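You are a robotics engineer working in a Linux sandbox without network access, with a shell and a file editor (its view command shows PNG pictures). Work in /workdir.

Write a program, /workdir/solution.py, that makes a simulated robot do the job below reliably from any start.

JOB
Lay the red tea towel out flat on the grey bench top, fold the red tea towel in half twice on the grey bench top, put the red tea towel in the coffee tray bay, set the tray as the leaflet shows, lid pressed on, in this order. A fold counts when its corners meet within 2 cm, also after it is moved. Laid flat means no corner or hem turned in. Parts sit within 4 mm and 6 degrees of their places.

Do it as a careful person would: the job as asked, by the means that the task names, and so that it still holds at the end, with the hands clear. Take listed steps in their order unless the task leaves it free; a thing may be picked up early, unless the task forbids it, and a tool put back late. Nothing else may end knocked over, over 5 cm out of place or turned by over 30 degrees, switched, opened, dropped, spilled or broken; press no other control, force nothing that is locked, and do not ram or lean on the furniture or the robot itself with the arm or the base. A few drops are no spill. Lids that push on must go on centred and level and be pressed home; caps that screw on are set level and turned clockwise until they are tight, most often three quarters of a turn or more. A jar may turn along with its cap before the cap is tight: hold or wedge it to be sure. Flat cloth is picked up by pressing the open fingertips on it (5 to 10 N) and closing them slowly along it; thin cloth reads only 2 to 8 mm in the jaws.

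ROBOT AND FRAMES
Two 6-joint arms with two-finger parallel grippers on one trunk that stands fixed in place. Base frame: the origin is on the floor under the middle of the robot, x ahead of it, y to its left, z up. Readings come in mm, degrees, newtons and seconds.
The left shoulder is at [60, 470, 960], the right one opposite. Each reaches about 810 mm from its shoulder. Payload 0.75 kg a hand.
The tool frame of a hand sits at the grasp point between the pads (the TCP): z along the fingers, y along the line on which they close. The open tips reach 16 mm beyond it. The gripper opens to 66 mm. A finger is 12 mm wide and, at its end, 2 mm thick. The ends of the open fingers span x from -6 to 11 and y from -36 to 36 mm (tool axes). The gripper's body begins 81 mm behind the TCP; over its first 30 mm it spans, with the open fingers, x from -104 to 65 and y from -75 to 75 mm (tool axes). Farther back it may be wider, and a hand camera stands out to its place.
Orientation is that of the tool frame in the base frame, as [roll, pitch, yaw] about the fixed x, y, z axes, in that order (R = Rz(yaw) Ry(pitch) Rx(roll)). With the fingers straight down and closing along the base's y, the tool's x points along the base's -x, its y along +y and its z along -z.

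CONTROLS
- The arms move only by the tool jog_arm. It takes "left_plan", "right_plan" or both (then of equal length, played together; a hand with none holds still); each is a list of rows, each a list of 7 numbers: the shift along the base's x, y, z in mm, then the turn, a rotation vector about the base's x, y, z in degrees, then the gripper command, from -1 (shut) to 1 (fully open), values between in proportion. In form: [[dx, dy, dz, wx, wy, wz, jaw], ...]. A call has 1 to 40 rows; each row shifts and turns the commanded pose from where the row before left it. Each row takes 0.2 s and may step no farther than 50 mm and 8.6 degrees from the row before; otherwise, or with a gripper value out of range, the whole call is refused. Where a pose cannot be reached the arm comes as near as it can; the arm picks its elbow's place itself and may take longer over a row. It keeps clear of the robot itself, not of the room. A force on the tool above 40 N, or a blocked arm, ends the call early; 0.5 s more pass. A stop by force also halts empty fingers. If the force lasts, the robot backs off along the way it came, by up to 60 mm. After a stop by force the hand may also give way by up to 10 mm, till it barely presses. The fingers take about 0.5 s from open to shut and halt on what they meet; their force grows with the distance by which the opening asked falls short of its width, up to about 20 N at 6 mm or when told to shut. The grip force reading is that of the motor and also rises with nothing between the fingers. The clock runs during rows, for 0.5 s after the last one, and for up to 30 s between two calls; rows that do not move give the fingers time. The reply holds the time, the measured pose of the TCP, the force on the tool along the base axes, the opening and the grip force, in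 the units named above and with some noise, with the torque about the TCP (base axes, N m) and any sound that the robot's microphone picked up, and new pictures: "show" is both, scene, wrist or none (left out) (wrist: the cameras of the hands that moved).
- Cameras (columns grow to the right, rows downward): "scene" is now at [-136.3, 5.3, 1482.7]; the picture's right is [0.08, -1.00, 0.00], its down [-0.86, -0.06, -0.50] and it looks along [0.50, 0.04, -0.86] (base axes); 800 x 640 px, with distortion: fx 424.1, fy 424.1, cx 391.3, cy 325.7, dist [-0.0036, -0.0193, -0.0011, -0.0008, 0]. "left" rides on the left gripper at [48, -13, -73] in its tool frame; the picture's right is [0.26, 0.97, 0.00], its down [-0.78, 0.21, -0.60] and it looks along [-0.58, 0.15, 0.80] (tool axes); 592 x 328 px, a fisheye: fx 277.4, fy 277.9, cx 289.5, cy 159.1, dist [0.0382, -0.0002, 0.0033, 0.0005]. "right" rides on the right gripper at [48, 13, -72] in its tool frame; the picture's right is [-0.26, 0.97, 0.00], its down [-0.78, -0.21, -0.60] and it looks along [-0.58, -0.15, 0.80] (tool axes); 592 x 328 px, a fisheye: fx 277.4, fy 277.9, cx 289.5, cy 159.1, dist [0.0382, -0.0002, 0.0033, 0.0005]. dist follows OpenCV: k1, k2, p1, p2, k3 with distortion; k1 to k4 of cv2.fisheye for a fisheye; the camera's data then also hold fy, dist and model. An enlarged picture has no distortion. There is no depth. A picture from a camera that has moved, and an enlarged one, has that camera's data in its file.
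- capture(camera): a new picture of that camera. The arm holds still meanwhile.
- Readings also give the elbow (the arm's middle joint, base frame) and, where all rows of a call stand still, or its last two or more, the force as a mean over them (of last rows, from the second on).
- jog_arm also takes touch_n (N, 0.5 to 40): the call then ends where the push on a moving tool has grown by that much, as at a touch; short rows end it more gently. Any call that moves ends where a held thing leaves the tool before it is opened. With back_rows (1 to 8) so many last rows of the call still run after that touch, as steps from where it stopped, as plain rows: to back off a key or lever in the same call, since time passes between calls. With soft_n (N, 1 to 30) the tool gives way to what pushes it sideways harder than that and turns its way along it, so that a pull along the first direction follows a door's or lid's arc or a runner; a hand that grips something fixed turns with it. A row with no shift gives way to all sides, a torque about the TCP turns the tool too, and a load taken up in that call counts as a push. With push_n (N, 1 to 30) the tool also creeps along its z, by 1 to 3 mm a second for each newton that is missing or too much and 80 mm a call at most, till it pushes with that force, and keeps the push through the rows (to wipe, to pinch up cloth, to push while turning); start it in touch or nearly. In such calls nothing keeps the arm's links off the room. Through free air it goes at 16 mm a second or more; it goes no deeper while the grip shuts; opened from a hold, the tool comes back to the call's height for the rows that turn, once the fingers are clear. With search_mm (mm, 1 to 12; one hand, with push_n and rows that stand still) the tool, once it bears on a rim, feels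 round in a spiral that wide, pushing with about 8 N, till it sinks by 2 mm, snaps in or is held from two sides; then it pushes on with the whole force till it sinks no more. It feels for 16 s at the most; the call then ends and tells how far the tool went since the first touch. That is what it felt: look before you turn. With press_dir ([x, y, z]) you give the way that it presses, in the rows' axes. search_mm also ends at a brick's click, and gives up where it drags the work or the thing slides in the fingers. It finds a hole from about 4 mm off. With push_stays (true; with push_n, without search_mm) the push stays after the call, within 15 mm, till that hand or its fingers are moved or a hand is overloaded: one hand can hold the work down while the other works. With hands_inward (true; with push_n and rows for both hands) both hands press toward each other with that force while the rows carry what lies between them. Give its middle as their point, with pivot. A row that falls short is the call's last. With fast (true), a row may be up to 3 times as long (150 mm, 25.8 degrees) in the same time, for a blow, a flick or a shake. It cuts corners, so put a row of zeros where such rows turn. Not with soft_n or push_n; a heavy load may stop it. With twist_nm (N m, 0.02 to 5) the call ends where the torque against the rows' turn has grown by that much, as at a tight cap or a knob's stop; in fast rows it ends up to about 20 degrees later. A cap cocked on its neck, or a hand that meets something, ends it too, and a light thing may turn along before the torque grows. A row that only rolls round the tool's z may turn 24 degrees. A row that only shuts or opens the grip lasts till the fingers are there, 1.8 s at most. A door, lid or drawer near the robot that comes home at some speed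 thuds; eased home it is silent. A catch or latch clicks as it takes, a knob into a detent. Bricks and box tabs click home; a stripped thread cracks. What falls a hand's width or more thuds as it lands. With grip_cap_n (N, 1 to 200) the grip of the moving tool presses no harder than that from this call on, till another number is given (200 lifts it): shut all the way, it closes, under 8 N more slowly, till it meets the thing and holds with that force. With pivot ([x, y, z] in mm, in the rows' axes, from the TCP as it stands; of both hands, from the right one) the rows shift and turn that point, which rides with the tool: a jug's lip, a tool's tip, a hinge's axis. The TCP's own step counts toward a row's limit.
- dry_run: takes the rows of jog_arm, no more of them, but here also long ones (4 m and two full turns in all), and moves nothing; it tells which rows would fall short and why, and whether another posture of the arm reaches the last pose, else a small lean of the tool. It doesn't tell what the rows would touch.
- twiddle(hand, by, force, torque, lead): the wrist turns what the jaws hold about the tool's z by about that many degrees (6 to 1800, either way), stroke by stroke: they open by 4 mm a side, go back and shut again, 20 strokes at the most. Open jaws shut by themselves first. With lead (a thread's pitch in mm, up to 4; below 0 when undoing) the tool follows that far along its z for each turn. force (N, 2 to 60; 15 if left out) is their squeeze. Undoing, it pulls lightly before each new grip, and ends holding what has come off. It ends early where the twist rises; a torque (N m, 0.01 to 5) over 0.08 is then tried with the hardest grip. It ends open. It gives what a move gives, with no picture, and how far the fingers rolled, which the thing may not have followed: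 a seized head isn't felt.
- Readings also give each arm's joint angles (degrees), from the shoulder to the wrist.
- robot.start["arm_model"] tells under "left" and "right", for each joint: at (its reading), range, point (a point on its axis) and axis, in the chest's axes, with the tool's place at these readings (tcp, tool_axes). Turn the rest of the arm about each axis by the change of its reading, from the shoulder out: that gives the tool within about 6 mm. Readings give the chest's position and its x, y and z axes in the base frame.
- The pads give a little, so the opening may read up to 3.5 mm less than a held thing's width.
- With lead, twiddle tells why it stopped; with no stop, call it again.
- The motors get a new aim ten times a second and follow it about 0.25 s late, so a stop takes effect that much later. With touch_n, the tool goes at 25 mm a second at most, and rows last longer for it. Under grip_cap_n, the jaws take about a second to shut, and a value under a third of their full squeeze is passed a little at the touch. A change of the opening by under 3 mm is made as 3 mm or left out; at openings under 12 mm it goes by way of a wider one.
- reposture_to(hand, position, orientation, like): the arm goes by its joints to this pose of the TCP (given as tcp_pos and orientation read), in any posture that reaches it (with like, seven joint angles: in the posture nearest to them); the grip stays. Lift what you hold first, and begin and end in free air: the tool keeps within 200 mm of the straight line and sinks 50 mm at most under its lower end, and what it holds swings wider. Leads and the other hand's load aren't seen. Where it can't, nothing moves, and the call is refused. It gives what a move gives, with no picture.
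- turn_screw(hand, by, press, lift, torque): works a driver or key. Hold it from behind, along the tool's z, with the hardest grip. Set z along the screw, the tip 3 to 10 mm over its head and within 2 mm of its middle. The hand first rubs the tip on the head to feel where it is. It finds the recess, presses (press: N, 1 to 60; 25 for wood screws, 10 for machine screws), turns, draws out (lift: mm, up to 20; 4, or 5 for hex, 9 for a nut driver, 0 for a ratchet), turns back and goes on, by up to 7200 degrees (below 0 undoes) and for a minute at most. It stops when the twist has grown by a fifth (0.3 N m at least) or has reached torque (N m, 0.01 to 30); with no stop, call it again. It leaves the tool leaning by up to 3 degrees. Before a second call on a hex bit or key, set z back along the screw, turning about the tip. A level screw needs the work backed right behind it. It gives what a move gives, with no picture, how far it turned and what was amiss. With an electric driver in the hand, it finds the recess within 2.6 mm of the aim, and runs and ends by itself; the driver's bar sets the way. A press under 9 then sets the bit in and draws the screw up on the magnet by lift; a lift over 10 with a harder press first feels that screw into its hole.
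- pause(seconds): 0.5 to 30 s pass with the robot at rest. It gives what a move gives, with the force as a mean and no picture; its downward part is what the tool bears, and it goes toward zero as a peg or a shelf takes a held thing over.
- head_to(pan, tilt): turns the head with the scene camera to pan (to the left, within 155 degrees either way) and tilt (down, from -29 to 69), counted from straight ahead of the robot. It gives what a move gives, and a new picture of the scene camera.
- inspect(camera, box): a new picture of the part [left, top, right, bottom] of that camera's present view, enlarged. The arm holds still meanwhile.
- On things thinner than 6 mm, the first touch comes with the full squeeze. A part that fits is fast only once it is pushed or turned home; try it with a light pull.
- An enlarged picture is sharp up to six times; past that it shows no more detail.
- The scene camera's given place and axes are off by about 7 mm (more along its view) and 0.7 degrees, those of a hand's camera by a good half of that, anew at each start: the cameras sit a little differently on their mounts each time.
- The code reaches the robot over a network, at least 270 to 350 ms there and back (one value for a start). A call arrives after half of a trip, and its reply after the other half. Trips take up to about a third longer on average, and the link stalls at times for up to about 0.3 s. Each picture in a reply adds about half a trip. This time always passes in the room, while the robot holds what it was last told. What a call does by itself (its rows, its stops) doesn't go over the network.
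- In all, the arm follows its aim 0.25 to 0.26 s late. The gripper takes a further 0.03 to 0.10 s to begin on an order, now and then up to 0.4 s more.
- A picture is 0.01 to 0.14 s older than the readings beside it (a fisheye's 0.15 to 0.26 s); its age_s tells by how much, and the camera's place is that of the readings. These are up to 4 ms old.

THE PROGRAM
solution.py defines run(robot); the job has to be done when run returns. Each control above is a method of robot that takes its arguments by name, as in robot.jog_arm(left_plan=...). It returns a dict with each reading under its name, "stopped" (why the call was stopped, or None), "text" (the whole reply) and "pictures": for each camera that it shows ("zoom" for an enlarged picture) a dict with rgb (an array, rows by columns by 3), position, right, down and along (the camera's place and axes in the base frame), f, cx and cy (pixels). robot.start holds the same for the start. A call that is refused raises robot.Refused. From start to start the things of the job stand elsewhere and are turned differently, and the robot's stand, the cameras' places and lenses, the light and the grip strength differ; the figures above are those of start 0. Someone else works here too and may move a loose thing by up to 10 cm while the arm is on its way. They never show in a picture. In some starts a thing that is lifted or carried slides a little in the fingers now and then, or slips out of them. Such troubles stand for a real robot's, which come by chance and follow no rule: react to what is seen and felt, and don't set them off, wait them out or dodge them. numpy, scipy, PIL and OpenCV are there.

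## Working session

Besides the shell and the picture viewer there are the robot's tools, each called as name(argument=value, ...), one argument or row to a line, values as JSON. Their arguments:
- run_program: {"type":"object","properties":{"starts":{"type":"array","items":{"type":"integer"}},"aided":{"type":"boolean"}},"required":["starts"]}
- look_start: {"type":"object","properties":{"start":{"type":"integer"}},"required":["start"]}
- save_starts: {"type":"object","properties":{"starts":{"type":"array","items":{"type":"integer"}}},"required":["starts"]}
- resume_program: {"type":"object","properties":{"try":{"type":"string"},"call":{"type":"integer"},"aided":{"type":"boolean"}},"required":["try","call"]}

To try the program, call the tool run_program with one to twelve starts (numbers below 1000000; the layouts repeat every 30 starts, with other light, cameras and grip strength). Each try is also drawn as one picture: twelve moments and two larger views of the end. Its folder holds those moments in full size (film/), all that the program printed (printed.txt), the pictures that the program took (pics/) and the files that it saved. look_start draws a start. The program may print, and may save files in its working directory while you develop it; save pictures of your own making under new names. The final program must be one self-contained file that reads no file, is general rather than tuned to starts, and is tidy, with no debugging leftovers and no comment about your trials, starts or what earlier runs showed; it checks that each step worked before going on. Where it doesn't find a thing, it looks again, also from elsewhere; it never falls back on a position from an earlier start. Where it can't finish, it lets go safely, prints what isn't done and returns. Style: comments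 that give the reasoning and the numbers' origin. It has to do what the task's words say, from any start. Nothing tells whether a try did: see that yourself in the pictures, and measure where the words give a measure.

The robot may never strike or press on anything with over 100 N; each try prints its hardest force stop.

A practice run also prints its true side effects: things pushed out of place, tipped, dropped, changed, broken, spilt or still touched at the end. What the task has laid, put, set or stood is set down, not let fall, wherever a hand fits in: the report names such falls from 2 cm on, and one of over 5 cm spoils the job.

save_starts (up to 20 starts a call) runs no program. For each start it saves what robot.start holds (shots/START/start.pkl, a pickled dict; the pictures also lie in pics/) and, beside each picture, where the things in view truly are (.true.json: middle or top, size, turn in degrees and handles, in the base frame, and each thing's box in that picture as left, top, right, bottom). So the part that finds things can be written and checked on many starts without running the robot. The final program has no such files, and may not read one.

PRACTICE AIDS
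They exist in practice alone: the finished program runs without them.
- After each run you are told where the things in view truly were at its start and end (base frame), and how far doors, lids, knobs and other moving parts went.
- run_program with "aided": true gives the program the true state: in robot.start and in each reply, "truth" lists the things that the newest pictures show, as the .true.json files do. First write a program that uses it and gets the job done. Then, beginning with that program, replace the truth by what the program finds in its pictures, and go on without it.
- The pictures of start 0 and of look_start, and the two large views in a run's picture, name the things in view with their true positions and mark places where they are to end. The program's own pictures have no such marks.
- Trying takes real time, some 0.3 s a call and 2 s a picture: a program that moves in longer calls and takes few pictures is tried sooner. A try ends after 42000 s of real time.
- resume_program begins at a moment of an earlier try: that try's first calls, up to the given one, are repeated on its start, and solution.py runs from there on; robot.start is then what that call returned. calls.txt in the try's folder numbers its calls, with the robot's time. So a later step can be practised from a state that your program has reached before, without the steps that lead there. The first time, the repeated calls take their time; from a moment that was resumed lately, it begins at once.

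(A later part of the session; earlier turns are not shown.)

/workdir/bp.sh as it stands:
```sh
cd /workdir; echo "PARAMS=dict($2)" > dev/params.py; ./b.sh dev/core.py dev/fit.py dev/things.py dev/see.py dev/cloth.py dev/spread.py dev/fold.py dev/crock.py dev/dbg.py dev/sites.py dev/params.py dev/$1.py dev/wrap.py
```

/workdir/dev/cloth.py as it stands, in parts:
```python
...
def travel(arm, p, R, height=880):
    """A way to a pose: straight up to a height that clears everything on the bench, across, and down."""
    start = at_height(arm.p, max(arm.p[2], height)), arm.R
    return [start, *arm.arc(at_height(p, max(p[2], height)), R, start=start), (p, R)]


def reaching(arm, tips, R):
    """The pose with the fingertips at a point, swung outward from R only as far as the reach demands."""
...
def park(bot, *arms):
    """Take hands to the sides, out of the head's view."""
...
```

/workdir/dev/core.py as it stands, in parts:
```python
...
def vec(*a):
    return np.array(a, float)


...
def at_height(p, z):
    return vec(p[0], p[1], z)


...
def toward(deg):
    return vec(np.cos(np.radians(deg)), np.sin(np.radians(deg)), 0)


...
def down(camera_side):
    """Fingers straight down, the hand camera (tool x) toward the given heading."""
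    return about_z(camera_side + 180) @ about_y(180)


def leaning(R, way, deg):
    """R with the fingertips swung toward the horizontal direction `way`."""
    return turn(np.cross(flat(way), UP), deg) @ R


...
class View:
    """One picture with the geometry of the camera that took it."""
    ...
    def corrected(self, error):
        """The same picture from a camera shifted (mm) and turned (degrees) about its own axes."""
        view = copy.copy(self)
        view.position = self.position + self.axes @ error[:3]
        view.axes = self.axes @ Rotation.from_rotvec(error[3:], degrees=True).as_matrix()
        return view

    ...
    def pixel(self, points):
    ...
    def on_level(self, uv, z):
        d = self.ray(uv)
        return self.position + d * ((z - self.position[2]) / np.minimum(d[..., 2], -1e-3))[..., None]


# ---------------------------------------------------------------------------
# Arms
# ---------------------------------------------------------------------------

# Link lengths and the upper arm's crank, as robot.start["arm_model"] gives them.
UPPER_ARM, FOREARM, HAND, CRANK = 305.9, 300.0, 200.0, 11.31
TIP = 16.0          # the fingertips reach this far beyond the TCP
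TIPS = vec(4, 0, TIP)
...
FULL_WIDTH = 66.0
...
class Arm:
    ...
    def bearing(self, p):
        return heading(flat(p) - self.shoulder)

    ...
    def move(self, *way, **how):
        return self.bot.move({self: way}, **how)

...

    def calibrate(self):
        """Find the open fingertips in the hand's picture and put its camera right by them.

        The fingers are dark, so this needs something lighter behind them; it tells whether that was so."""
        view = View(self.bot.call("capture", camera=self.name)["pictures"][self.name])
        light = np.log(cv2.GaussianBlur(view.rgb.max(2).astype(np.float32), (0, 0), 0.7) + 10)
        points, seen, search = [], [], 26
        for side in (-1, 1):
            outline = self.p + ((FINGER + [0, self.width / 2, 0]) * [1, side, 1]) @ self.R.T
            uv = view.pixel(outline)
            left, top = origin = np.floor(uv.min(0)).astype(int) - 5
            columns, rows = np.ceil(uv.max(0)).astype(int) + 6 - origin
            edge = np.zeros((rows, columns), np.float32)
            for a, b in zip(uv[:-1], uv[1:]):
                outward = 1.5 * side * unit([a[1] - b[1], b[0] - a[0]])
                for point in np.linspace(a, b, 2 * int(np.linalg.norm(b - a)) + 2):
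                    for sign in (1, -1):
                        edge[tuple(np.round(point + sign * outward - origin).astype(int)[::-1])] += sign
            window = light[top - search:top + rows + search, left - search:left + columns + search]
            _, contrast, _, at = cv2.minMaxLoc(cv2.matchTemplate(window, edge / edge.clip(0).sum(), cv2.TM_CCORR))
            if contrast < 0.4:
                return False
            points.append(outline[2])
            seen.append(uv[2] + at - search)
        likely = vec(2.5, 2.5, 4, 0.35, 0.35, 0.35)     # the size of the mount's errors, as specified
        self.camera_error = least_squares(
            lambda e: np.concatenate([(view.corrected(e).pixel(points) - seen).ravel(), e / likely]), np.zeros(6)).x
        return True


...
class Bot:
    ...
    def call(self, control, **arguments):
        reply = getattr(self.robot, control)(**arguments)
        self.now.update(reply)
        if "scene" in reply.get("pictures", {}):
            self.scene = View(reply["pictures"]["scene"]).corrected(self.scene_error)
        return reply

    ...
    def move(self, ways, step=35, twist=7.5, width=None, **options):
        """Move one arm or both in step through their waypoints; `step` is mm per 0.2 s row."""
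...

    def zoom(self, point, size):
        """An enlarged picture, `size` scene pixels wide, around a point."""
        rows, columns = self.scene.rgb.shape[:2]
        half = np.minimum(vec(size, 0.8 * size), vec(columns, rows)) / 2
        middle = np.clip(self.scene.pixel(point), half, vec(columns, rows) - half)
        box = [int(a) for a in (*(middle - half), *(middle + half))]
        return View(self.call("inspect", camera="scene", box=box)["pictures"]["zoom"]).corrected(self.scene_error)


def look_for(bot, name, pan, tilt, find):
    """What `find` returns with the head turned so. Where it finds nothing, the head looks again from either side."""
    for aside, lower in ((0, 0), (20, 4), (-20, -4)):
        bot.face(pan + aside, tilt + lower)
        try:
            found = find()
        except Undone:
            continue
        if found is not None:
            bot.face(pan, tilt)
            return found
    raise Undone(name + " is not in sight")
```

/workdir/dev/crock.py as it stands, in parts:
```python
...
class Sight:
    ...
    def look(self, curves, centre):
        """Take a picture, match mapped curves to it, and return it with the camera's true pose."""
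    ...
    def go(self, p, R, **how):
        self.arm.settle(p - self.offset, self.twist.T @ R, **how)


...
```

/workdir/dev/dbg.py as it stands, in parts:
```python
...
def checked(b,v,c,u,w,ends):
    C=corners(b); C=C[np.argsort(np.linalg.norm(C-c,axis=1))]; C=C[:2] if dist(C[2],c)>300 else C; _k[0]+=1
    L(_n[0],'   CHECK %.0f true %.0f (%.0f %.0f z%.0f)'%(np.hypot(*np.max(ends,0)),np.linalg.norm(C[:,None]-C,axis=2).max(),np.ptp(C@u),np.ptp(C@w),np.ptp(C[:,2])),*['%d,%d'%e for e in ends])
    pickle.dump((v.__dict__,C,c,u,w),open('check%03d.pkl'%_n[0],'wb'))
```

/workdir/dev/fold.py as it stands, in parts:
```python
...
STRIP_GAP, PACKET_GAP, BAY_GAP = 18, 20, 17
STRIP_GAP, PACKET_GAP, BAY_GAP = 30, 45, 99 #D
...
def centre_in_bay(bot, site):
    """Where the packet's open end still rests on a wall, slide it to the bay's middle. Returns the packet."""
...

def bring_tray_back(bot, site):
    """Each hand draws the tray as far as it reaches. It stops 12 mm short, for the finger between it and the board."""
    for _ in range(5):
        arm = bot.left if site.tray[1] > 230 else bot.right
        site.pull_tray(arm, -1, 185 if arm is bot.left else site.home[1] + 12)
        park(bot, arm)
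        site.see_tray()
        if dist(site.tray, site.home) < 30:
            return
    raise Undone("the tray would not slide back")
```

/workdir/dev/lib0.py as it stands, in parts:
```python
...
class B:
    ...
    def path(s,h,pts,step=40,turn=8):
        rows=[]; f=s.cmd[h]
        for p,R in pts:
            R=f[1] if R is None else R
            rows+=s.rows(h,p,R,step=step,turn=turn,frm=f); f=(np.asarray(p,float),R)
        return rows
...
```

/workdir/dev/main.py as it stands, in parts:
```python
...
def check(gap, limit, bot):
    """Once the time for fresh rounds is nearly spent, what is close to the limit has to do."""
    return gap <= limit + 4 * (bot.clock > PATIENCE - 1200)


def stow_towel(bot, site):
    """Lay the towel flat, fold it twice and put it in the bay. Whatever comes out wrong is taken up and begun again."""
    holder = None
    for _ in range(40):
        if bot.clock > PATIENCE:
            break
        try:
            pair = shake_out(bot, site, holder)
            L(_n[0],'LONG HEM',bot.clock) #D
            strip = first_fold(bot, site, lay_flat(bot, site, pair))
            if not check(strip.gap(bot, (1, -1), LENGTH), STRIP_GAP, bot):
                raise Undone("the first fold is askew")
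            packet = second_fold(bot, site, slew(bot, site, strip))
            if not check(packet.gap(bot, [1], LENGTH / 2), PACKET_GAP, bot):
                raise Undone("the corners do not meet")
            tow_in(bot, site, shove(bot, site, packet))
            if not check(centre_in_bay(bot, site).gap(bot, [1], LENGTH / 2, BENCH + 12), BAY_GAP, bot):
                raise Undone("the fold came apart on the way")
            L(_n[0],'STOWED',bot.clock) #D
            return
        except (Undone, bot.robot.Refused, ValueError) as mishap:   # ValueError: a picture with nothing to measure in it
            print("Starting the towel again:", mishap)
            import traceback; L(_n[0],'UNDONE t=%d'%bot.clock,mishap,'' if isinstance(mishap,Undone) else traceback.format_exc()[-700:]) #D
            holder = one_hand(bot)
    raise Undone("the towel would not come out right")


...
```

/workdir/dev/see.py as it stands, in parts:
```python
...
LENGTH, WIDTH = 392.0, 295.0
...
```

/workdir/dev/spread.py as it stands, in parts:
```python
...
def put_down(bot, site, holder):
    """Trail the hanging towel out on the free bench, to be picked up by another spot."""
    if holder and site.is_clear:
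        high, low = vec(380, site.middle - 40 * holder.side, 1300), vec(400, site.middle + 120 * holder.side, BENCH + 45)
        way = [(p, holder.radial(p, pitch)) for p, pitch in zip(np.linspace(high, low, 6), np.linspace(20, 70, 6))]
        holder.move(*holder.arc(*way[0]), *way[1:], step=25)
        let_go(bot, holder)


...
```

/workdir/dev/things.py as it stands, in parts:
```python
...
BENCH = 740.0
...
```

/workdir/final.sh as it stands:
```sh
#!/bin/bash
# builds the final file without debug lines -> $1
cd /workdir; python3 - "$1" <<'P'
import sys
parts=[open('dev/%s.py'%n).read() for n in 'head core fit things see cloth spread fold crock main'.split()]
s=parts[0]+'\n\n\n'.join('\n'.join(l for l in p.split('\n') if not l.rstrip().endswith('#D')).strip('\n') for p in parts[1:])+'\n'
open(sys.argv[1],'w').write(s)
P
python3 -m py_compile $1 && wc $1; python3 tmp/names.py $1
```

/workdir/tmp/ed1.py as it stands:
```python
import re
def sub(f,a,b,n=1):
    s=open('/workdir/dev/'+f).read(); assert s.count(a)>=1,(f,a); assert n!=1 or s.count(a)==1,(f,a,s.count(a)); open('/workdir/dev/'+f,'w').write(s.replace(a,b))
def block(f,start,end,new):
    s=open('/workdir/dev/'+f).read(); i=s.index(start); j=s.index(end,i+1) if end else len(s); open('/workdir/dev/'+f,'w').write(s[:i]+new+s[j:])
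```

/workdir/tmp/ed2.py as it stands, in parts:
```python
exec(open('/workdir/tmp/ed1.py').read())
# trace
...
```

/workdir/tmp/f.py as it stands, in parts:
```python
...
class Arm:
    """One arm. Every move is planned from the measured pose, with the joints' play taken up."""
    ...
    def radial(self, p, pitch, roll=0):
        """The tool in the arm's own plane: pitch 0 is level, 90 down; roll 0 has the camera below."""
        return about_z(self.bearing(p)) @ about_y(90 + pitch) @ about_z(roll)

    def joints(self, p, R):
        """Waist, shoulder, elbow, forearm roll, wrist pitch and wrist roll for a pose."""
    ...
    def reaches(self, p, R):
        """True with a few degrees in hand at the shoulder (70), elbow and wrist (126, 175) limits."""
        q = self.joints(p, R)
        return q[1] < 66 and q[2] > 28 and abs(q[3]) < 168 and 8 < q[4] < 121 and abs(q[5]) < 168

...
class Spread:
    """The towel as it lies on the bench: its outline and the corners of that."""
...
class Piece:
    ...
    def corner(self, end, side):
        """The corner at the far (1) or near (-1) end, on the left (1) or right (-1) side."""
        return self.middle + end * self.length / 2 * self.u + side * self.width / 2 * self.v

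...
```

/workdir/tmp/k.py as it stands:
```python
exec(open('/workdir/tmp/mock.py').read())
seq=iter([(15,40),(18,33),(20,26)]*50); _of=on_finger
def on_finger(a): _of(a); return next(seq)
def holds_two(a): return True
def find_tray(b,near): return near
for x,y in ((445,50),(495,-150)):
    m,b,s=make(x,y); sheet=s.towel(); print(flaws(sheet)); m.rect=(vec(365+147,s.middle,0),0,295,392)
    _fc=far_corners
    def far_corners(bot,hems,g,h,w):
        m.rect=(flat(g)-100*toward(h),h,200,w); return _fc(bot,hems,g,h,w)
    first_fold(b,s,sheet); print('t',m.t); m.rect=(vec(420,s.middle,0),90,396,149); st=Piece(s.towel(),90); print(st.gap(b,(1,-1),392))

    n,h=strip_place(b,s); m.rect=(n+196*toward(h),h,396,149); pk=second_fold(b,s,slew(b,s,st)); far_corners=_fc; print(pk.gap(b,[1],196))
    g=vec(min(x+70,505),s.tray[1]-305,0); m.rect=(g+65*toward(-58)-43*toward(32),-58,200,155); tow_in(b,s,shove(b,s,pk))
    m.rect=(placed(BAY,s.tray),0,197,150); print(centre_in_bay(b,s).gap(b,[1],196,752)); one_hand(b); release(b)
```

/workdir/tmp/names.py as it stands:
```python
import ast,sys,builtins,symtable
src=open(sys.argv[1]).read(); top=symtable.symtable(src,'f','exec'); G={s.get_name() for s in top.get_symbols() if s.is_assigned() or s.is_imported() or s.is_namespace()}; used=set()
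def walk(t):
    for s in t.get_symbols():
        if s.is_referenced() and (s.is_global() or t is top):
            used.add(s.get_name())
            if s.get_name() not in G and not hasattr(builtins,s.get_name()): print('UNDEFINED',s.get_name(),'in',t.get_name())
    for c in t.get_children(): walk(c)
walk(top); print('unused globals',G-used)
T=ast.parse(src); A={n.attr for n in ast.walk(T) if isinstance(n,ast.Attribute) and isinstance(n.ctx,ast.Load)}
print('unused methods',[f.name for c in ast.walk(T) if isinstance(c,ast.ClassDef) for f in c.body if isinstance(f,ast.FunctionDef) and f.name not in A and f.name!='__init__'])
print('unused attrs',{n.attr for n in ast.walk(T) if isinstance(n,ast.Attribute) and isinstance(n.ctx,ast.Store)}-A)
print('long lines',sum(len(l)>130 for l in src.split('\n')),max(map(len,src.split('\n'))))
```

```bash
cd /workdir; cat > tmp/ed3.py <<'E'
exec(open('/workdir/tmp/ed1.py').read())
sub('core.py','''        return self.position + d * ((z - self.position[2]) / np.minimum(d[..., 2], -1e-3))[..., None]
''','''        return self.position + d * ((z - self.position[2]) / np.minimum(d[..., 2], -1e-3))[..., None]

    def box(self, point, size):
        """The part of the picture around a point, `size` pixels wide."""
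        whole = np.array(self.rgb.shape[1::-1])
        half = np.minimum(vec(size, 0.8 * size), whole) / 2
        middle = np.clip(self.pixel(point), half, whole - half)
        return [int(a) for a in (*(middle - half), *(middle + half))]
''')
block('core.py','''        rows, columns = self.scene.rgb.shape[:2]''','''

def look_for(''','''        reply = self.call("inspect", camera="scene", box=self.scene.box(point, size))
        return View(reply["pictures"]["zoom"]).corrected(self.scene_error)
''')
sub('core.py','''    def calibrate(self):''','''    def zoom(self, point, size):
        reply = self.bot.call("inspect", camera=self.name, box=self.look().box(point, size))
        return View(reply["pictures"]["zoom"]).corrected(self.camera_error)

    def calibrate(self):''')
sub('fold.py','''def bring_tray_back(''','''def gap_from_beyond(bot, packet, side=-35, lean=0, far=1):
    """The head misses hems that face away from it, so the left hand looks at the open corner from the other side."""
    arm, u, v, z = bot.left, -packet.u, packet.v, BENCH + 12
    spot, in_sight = at_height(packet.corner(1, -1) + 22 * (u + v), z), vec(48, -13, -73) + far * vec(-111, 29, 153)
    R = leaning(down(packet.ahead + side), toward(packet.ahead + side), lean)
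    R = reaching(arm, spot + R @ (TIPS - in_sight) + 15 * toward(arm.bearing(spot)), R)[1]
    arm.move(*travel(arm, spot - R @ in_sight, R), width=FULL_WIDTH, step=45)
    ring = Spread(arm.look(), z).ring
    spot += np.clip(ring[np.argmin(ring @ (u + v))] + 20 * (u + v) - spot, -30, 30)
    arm.go(spot - R @ in_sight, R)
    view = arm.zoom(spot, 170)
    checked(bot, view, spot - 22 * (u + v), u, v, [(side, lean)]) #D


def bring_tray_back(''')
sub('main.py','''            if not check(centre_in_bay(bot, site).gap(bot, [1], LENGTH / 2, BENCH + 12), BAY_GAP, bot):
''','''            packet = centre_in_bay(bot, site)
            gap = packet.gap(bot, [1], LENGTH / 2, BENCH + 12)
            for k in ((-35,0,1),(-59,0,1),(-45,20,1),(-45,15,1.6)): gap_from_beyond(bot, packet, *k) #D
            park(bot, bot.left)
            if not check(gap, BAY_GAP, bot):
''')
E
python3 tmp/ed3.py; sed -n 60,339p dev/crock.py
```

```text
    arm.move(*travel(arm, p + high, R, 900), width=FULL_WIDTH, step=45)
    arm.calibrate()
    edges = Edges(arm.look())
    poses = item.pose + lattice(range(-39, 40, 3), range(-39, 40, 3), (-10, 0, 10), [0], [0])
    first = max((Item(item.kind, pose).fitted(edges, [2, 2, 4, 3, 3], 1) for pose in peaks(item.shape.score(edges), poses, 5, 4, 2)),
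                key=lambda found: found.score)
    L('   first %.2f'%first.score,first.pose-item.pose,arm.camera_error); show(edges.view,first) #D
    if first.score < 0.25 or dist(first.top, item.top) > 35:
        return None
    # The hand's true lean is some degrees off its reading, so the thing seems to drift as the hand comes down.
    # Two looks measure that drift and tell where it will end.
    p, before = p + first.top - item.top, arm.p
    low = 27 if item.shape is LID else 33
    arm.settle(p + low * item.axis, R, within=2.5, step=12, width=opening)
    edges = Edges(arm.look())
    second = first.fitted(edges, [2.5, 2.5, 2.5, 3, 3], 3)
    L('   second %.2f'%second.score,second.pose-first.pose); show(edges.view,second) #D
    if second.score < 0.25:
        return None
    drift = np.clip(flat(second.top - first.top) / ((before - arm.p) @ item.axis), -0.1, 0.1)
    p = p + second.top - first.top + low * drift
    arm.settle(p + (low - 5) * item.axis, R, within=1.5, tries=2, step=8)
    if arm.go(p, R, step=6, touch_n=12)["stopped"] and arm.p[2] > p[2] + 6:
        arm.go(arm.p + 50 * UP, step=12)
        return None
    L('   at grip',arm.p-p) #D
    arm.grip(width + 4)
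    arm.grip(0)
    st(arm,'gripped') #D
    if abs(arm.width - width) > 6:
        arm.grip(opening)
        arm.go(arm.p + 50 * UP, step=12)
        return None
    return [(item.top - grip_pose(item, side, lean)[0]) @ R, item.axis @ R]


class Sight:
    """Where a hand truly is among the things that the scene camera has mapped."""

    def __init__(self, arm):
        self.arm, self.offset, self.twist = arm, np.zeros(3), np.eye(3)
        self.sure = False

    p = property(lambda self: self.arm.p + self.offset)
    R = property(lambda self: self.twist @ self.arm.R)

    def _true(self, view):
        view = copy.copy(view)
        view.position, view.axes = self.p + self.twist @ (view.position - self.arm.p), self.twist @ view.axes
        return view

    def look(self, curves, centre):
        """Take a picture, match mapped curves to it, and return it with the camera's true pose."""
        taken = self.arm.look()
        edges = Edges(self._true(taken))
        doubt = vec(2, 2, 2, 0.6, 0.6, 0.6) if self.sure else vec(10, 10, 7, 2.5, 2.5, 2.5)

        def score(errors, blur):
            spin = Rotation.from_rotvec(errors[:, 3:], degrees=True).as_matrix()
            moved = (curves - centre) @ spin.swapaxes(1, 2)[:, None] + centre + errors[:, None, None, :3]
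            return edges.support(moved, blur) - 0.003 * ((errors / doubt) ** 2).sum(1)
        best = max((refine(score, np.zeros(6), doubt * reach, 8 * reach if not self.sure else 2) for reach in (0.25, 0.5, 1, 1, 1.5)[:2 if self.sure else 5]),
                   key=lambda r: r[1])
        for _ in range(5):
            best = max(best, refine(score, best[0], np.minimum(doubt, (2, 2, 5, 2, 2, 0.7)), 2), key=lambda r: r[1])
        error, merit = best
        back = Rotation.from_rotvec(-error[3:], degrees=True).as_matrix()
        self.offset, self.twist = centre + back @ (self.p - centre - error[:3]) - self.arm.p, back @ self.twist
        self.sure, edges.view = merit > 0.19, self._true(taken)
        L('   sight %.2f'%merit,self.offset,rotation_vector(self.twist)) #D
        return edges

    def go(self, p, R, **how):
        self.arm.settle(p - self.offset, self.twist.T @ R, **how)


def lower(sight, foot, seat, entry):
    """Let a held piece down until it bears, and return how high its foot then is above the seat.

    Shoulder and elbow stick whenever they reverse, so they only ever go on down; the wrist steers."""
    arm, idle = sight.arm, 0.0
    for _ in range(30):
        error = seat - sight.p - sight.R @ foot
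        height, before = -error[2], arm.p[2]
        aside = 0.8 * flat(error) * (height > entry - 3)
        drop = 0 if height < entry + 7 and np.linalg.norm(aside) > 1 else 4
        lever = arm.R @ (foot + vec(0, 0, HAND))
        spin = np.cross(lever, aside) / (lever @ lever)
        arm.rows([[*(np.cross(spin, HAND * arm.R[:, 2]) - drop * UP), *np.degrees(spin), arm.jaw]] + still(arm, 1))
        sunk = before - arm.p[2]
        idle = 0 if sunk > 3 or height > entry + 5 else max(0, idle + drop - sunk)
        _t.append('%.0f:%.1f'%(height,np.linalg.norm(error[:2]))) #D
        if idle > (5 if height < 3.5 else 9 if height > entry - 2 else 14) or arm.force[2] > 18:
            break
    arm.slack[1], arm.strain[1] = 1, np.degrees(idle / dist(arm.p, arm.shoulder))
    return (sight.p + sight.R @ foot - seat)[2]


def put(bot, sight, held, goal, side, lean, tray, others):
    """Carry the held piece over its place, line it up by both cameras, and lower it in. False if it was lost."""
    arm, shape = sight.arm, goal.shape
    width = GRIPS[shape][1]
    p, R = grip_pose(goal, side, lean)
    over = p[2] + max([TRAY_RIM] + [other.top[2] for other in others]) + 16 - goal.foot[2]
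    arm.move(*travel(arm, at_height(p, over), R, over), step=22, twist=6)
    inside = [other for other in others if min(dist(ring, other.foot) for ring in placed(RINGS, tray)) < 10]
    free = [edges for ring, edges in zip(RINGS, RING_EDGES) if all(dist(placed(ring, tray), other.foot) > 30 for other in inside)]
    curves = np.concatenate([placed(np.concatenate([TRAY_WALLS, TRAY_FOOT, *free]), tray)]
                            + [other.shape.outline(other.pose[None], sight.p + 80 * UP)[0] for other in inside])
    entry = 7 if shape is LID else RING_TOP - TRAY_FLOOR
    top, axis = held
    for attempt in range(7):
        if arm.width < width - 8:
            L('LOST') #D
            return False
        edges = sight.look(curves, goal.foot)
        item = goal.moved(sight.p + sight.R @ top, sight.R @ axis)
        g=item.pose #D
        item = max((item.fitted(edges, reach * vec(2.5, 2.5, 2.5, 3, 3)) for reach in (1, 2.5)), key=lambda one: one.score)
        show(edges.view,item,curves); h=item #D
        if attempt:
            aside = item.fitted(Edges(bot.zoom(item.top - 20 * UP, 110)), [1.2, 1.2, 1.2, 2, 2], 3)
            item = Item(item.kind, (item.pose + aside.pose) / 2)
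            L('   hand %.2f scene %.2f'%(h.score,aside.score),h.pose-g,aside.pose-h.pose); tr(bot,item,goal) #D
        top, axis = (item.top - sight.p) @ sight.R, item.axis @ sight.R
        R = turn(np.cross(item.axis, UP), item.tilt) @ sight.R
        p = goal.top - R @ top
        if not attempt:
            sight.go(at_height(p, sight.p[2]), R, tries=1, step=12)
        if not attempt or item.tilt > 1.5 or dist(item.foot, goal.foot) > 4:
            sight.go(p + (entry + 16) * UP, R, within=3, tries=2, step=12)
        if attempt:
            height = lower(sight, top - shape.height * axis, goal.foot + 2.2 * (attempt > 2) * toward(90 * attempt), entry)
            L(_n[0],'  down %.1f'%height,' '.join(_t)); _t.clear(); #D
            if height < (5.5 if shape is LID else 5):
                break
            arm.move((arm.p + 28 * UP, None), (arm.p + 18 * UP, None), step=8)
            sight.sure = attempt % 2 == 1 or shape is LID
    arm.grip(width + 10)
    arm.go(arm.p + (30 if shape is LID else 60) * UP, step=12)
    return True


def press_lid(sight, goal):
    """Press the knob with the shut fingertips: 25 N seat any lid, and the joints' friction takes about 7 more."""
    arm, R = sight.arm, sight.R
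    arm.grip(0)
    tip = min((vec(x, 0, TIP) for x in (0, 8)), key=lambda tip: (R @ tip)[2])
    sight.go(goal.top - R @ tip + 14 * UP, R, within=3, tries=2, step=8)
    lower(sight, tip, goal.top, 2)
    L('   touch',' '.join(_t),arm.force); _t.clear() #D
    for _ in range(12):
        if not arm.load(-5 * UP + 0.8 * flat(goal.top - sight.p - sight.R @ tip)) or arm.force[2] > 33.5:
            break
    L('   press',sight.p+sight.R@tip-goal.top,arm.force) #D
    arm.move((arm.p, None), (arm.p + 50 * UP, None), step=12)


def stand_clear(arm):
    p = vec(300, 700 * arm.side, 1040)
    arm.move(*travel(arm, p, down(arm.bearing(p) + 90 * np.sign(wrap(heading(arm.R[:, 0]) - arm.bearing(arm.p)))), 930), step=48, twist=8.4)


def find_tray(bot, near):
    """The tray's pose, or None. An empty tray scores about 0.7, and chance edges 0.2."""
    edges = Edges(bot.zoom(at_height(near, RING_TOP), 290))
    tray, merit = search(edges, TRAY_EDGES, near + lattice(range(-112, 113, 7), range(-112, 113, 7), range(-12, 13, 3)), [4, 4, 1.5])
    L('   tray %.2f'%merit,tray) #D
    return tray if merit > 0.3 else None


def calibrate_scene(bot, tray):
    """Put the scene camera right along its view, where its error is largest, by the tray's known size."""
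    if tray is None:
        return None
    edges = Edges(bot.zoom(at_height(tray, RING_TOP), 260))
    ray = unit(at_height(tray, RING_TOP) - edges.view.position)

    def score(poses, blur):
        return edges.support(placed(TRAY_EDGES, poses[:, :3]) - poses[:, 3, None, None, None] * ray, blur)
    pose, merit = max((refine(score, [*tray, 0], [5, 5, 1, 12]) for _ in range(3)), key=lambda r: r[1])
    L('scene',pose,'%.2f'%merit) #D
    if merit < 0.4:
        return None
    bot.scene_error[:3] += pose[3] * ray @ edges.view.axes
    return pose[:3]


def place_of(kind, ring, tray):
    """A piece as it is to stand in a ring; the lid's plug goes 7.8 mm into the pot."""
    height = SHAPES[kind].height + (POT.height - 7.8) * (kind == "lid")
    return Item(kind, [*placed(RINGS[ring] + height * UP, tray), 0, 0])


def sweep(arm, tray, kind):
    """Look for a piece from above with the hand's camera, for when others hide it from the head."""
    found = []
    for spot in tray[:2] + vec((-90, -290), (110, -290), (110, -420), (-90, -420), (0, -110)):
        side = arm.bearing(spot) + 60
        R = leaning(down(side), toward(side), 36)
        arm.move(*travel(arm, at_height(spot, 900) - 48 * R[:, 0] + 72 * R[:, 2], R, 900), width=FULL_WIDTH, step=45)
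        found += [item for item in survey(arm.look(), spot, (150, 150), [kind]) if item.score > 0.35]
    return found


def move_piece(bot, sight, item, goal, others, tray, leaflet):
    """Move one piece to its place. Tells whether the hand got hold of it."""
    plan = plan_grip(sight.arm, item, goal, others, leaflet)
    held = plan and take(sight.arm, item, plan[1], plan[0])
    if held and put(bot, sight, held, goal, plan[2], plan[0], tray, others) and goal.shape is LID:
        press_lid(sight, goal)
    stand_clear(sight.arm)
    return bool(held)


def seen_near(bot, guess):
    """The piece that the head sees close to where one is expected, or None."""
    edges = Edges(bot.zoom(guess.top - 20 * UP, 110))
    found = guess.fitted(edges, [3, 3, 1.5, 4, 4], 4)
    L('   seen %.2f'%found.score,found.pose-guess.pose); show(edges.view,found) #D
    return found if found.score > 0.3 and looks_like(guess.kind, edges.view, found.top) else None


def sits(item, goal, eye):
    """Within the job's 4 mm and 6 degrees, less what the picture may be off. It says little about depth, so the
    line of sight is followed to the right height; a piece that stands on its ring is 10 mm too high."""
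    if item is None or item.tilt > 5 or item.top[2] > goal.top[2] + 8:
        return False
    return dist(eye + (item.top - eye) * (goal.top - eye)[2] / (item.top - eye)[2], goal.top) < 3.6


def apart(items, spots, by):
    return [item for item in items if all(dist(item.top, spot) > by for spot in spots)]


def set_piece(bot, site, sight, step, before):
    """Carry out one step of the leaflet, (kind, ring), until the head sees the piece in its place."""
    kind, item, vain = step[0], None, []
    for attempt in range(7):
        goal, done = place_of(*step, site.tray), [place_of(*earlier, site.tray) for earlier in before]
        middle, taken = site.tray[:2] + (20, -250), [piece.top for piece in done]
        loose = apart(survey(bot.zoom(at_height(middle, 780), 300), middle, (290, 250), SHAPES), taken, 20)
        L(_n[0],kind,'===== t=%d'%bot.clock,' '.join('%s%.2f'%(i.kind[:2],i.score) for i in loose)) #D
        if item is None:
            item = min((one for one in apart(loose, vain, 20) if one.kind == kind),
                       key=lambda one: dist(one.top, goal.top) + 1000 * (one.score < 0.35), default=None)
            item = item and (seen_near(bot, item) or item)
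        if item is None:
            item = max(apart(sweep(sight.arm, site.tray, kind), taken + vain, 30), key=lambda one: one.score, default=None)
            L('   SWEEP',item and (item.score,item.pose)) #D
        if item is None:
            vain = []
            stand_clear(sight.arm)
            continue
        sight.sure = kind == "lid" and attempt == 0     # the hand was there a moment ago with the pot
        others = [other for other in apart(loose, [item.top], 25) if other.score > 0.35] + done
        if not move_piece(bot, sight, item, goal, others, site.tray, site.leaflet):
            vain.append(item.top)
            L('   VAIN') #D
        site.tray = look_for(bot, "the tray", *TRAY_VIEW, lambda: find_tray(bot, site.tray))
        goal = place_of(*step, site.tray)
        item = seen_near(bot, goal)
        item and tr(bot,item,goal) #D
        if sits(item, goal, bot.scene.position):
            return
    raise Undone("the " + kind + " is not in its place")


def set_tray(bot, site):
    """The leaflet's steps fill the rings from the far end, with the lid straight after the pot."""
    stand_clear(bot.right)
    site.tray = look_for(bot, "the tray", *TRAY_VIEW, lambda: calibrate_scene(bot, find_tray(bot, site.tray)))
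    kinds = look_for(bot, "the leaflet's plan", *TRAY_VIEW, site.read_plan)
    steps = [(kind, ring) for ring, kind in enumerate(kinds)]
    steps.insert(kinds.index("sugar pot") + 1, ("lid", kinds.index("sugar pot")))
    sight = Sight(bot.right)
    for count, step in enumerate(steps):
        set_piece(bot, site, sight, step, steps[:count])
    L('ALL DONE',bot.clock) #D
    [seen_near(bot,place_of(*s,site.tray)) for s in steps] #D
```

```bash
cd /workdir; ./final.sh tmp/f.py; cat > tmp/t1.py <<'E'
import sys; sys.path.insert(0,'tmp')
from f import *
np.set_printoptions(precision=0,suppress=True)
class B: now={'left_gripper_width':60,'right_gripper_width':60}
l,r=Arm(B,'left'),Arm(B,'right')
for x in (400,450,505):
  for y in (260,420,620):
    for side,lean,far in ((-35,0,1),(-59,0,1),(-45,20,1),(-45,15,1.6)):
        arm=l; spot=vec(x+91-22,y,752); ins=vec(48,-13,-73)+far*vec(-111,29,153)
        R=leaning(down(side),toward(side),lean); R=reaching(arm,spot+R@(TIPS-ins)+15*toward(arm.bearing(spot)),R)[1]
        p=spot-R@ins; print(x,y,side,lean,p,'%.0f'%np.degrees(np.arccos(-R[2,2])),arm.reaches(p,R),arm.reaches(at_height(p,880),R),end=' | ')
    print()
for h in (l,r):
  for m in (-20,120):
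    high, low = vec(380, m - 40 * h.side, 1300), vec(400, m + 120 * h.side, BENCH + 45)
    print([(h.joints(p,h.radial(p,k)),h.reaches(p,h.radial(p,k))) for p,k in zip(np.linspace(high, low, 6), np.linspace(20, 70, 6))][::5], [h.reaches(p,h.radial(p,k)) for p,k in zip(np.linspace(high, low, 6), np.linspace(20, 70, 6))])
E
python3 tmp/t1.py
```

```text
  2157  14290 105382 tmp/f.py
unused globals {'gap_from_beyond', 'run', 'ring'}
unused methods []
unused attrs set()
long lines 15 158
400 260 -35 0 [527. 230. 832.] 0 True True | 400 260 -59 0 [515. 214. 832.] 0 True True | 400 260 -45 20 [503. 249. 849.] 20 True True | 400 260 -45 15 [550. 227. 951.] 15 True True | 
400 420 -35 0 [530. 397. 832.] 0 True True | 400 420 -59 0 [515. 374. 832.] 0 True True | 400 420 -45 20 [503. 409. 849.] 20 True True | 400 420 -45 15 [550. 387. 951.] 15 True True | 
400 620 -35 0 [530. 597. 832.] 0 True True | 400 620 -59 0 [515. 574. 832.] 0 True True | 400 620 -45 20 [503. 609. 849.] 20 True True | 400 620 -45 15 [550. 587. 951.] 15 True True | 
450 260 -35 0 [578. 233. 832.] 0 True True | 450 260 -59 0 [565. 214. 832.] 0 True True | 450 260 -45 20 [553. 249. 849.] 20 True True | 450 260 -45 15 [600. 227. 951.] 15 True True | 
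450 420 -35 0 [580. 397. 832.] 0 True True | 450 420 -59 0 [565. 374. 832.] 0 True True | 450 420 -45 20 [553. 409. 849.] 20 True True | 450 420 -45 15 [600. 387. 951.] 15 True True | 
450 620 -35 0 [580. 597. 832.] 0 True True | 450 620 -59 0 [565. 574. 832.] 0 True True | 450 620 -45 20 [553. 609. 849.] 20 True True | 450 620 -45 15 [600. 587. 951.] 15 True True | 
505 260 -35 0 [617. 242. 844.] 12 True True | 505 260 -59 0 [604. 222. 843.] 12 True True | 505 260 -45 20 [608. 249. 849.] 20 True True | 505 260 -45 15 [615. 243. 965.] 26 True True | 
505 420 -35 0 [635. 397. 832.] 0 True True | 505 420 -59 0 [620. 374. 832.] 0 True True | 505 420 -45 20 [608. 409. 849.] 20 True True | 505 420 -45 15 [644. 388. 956.] 17 True True | 
505 620 -35 0 [631. 596. 835.] 3 True True | 505 620 -59 0 [620. 574. 832.] 0 True True | 505 620 -45 20 [608. 609. 849.] 20 True True | 505 620 -45 15 [623. 581. 960.] 21 True True | 
[(array([-59.,  24.,  34.,   0.,  52.,  -0.]), np.True_), (array([-47.,  33., 100.,   0.,  27.,  -0.]), np.True_)] [np.True_, np.True_, np.True_, np.True_, np.True_, np.True_]
[(array([-51.,  -5.,  74.,   0.,  40.,  -0.]), np.True_), (array([-34.,  22., 123.,   0.,  16.,  -0.]), np.True_)] [np.True_, np.True_, np.True_, np.True_, np.True_, np.True_]
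[(array([57., 13., 51., -0., 46.,  0.]), np.True_), (array([ 44.,  30., 107.,  -0.,  23.,   0.]), np.True_)] [np.True_, np.True_, np.True_, np.True_, np.True_, np.True_]
[(array([63., 40., 12., -0., 58.,  0.]), np.False_), (array([54., 45., 76., -0., 39.,  0.]), np.True_)] [np.False_, np.False_, np.True_, np.True_, np.True_, np.True_]
```

```bash
cd /workdir; python3 - <<'E'
exec(open('/workdir/tmp/ed1.py').read())
sub('spread.py','vec(380, site.middle - 40 * holder.side, 1300)','vec(360, 0, 1280)')
E
./bp.sh main "T=1400"; python3 tmp/k.py 2>&1 | tail -3
```

```text
built
   ends [88.7 67.3] [ 88.7 -80.7]
446    CHECK 1 true 0 (0 0 z0) 0,0 0,0
0.9882220328129457
```

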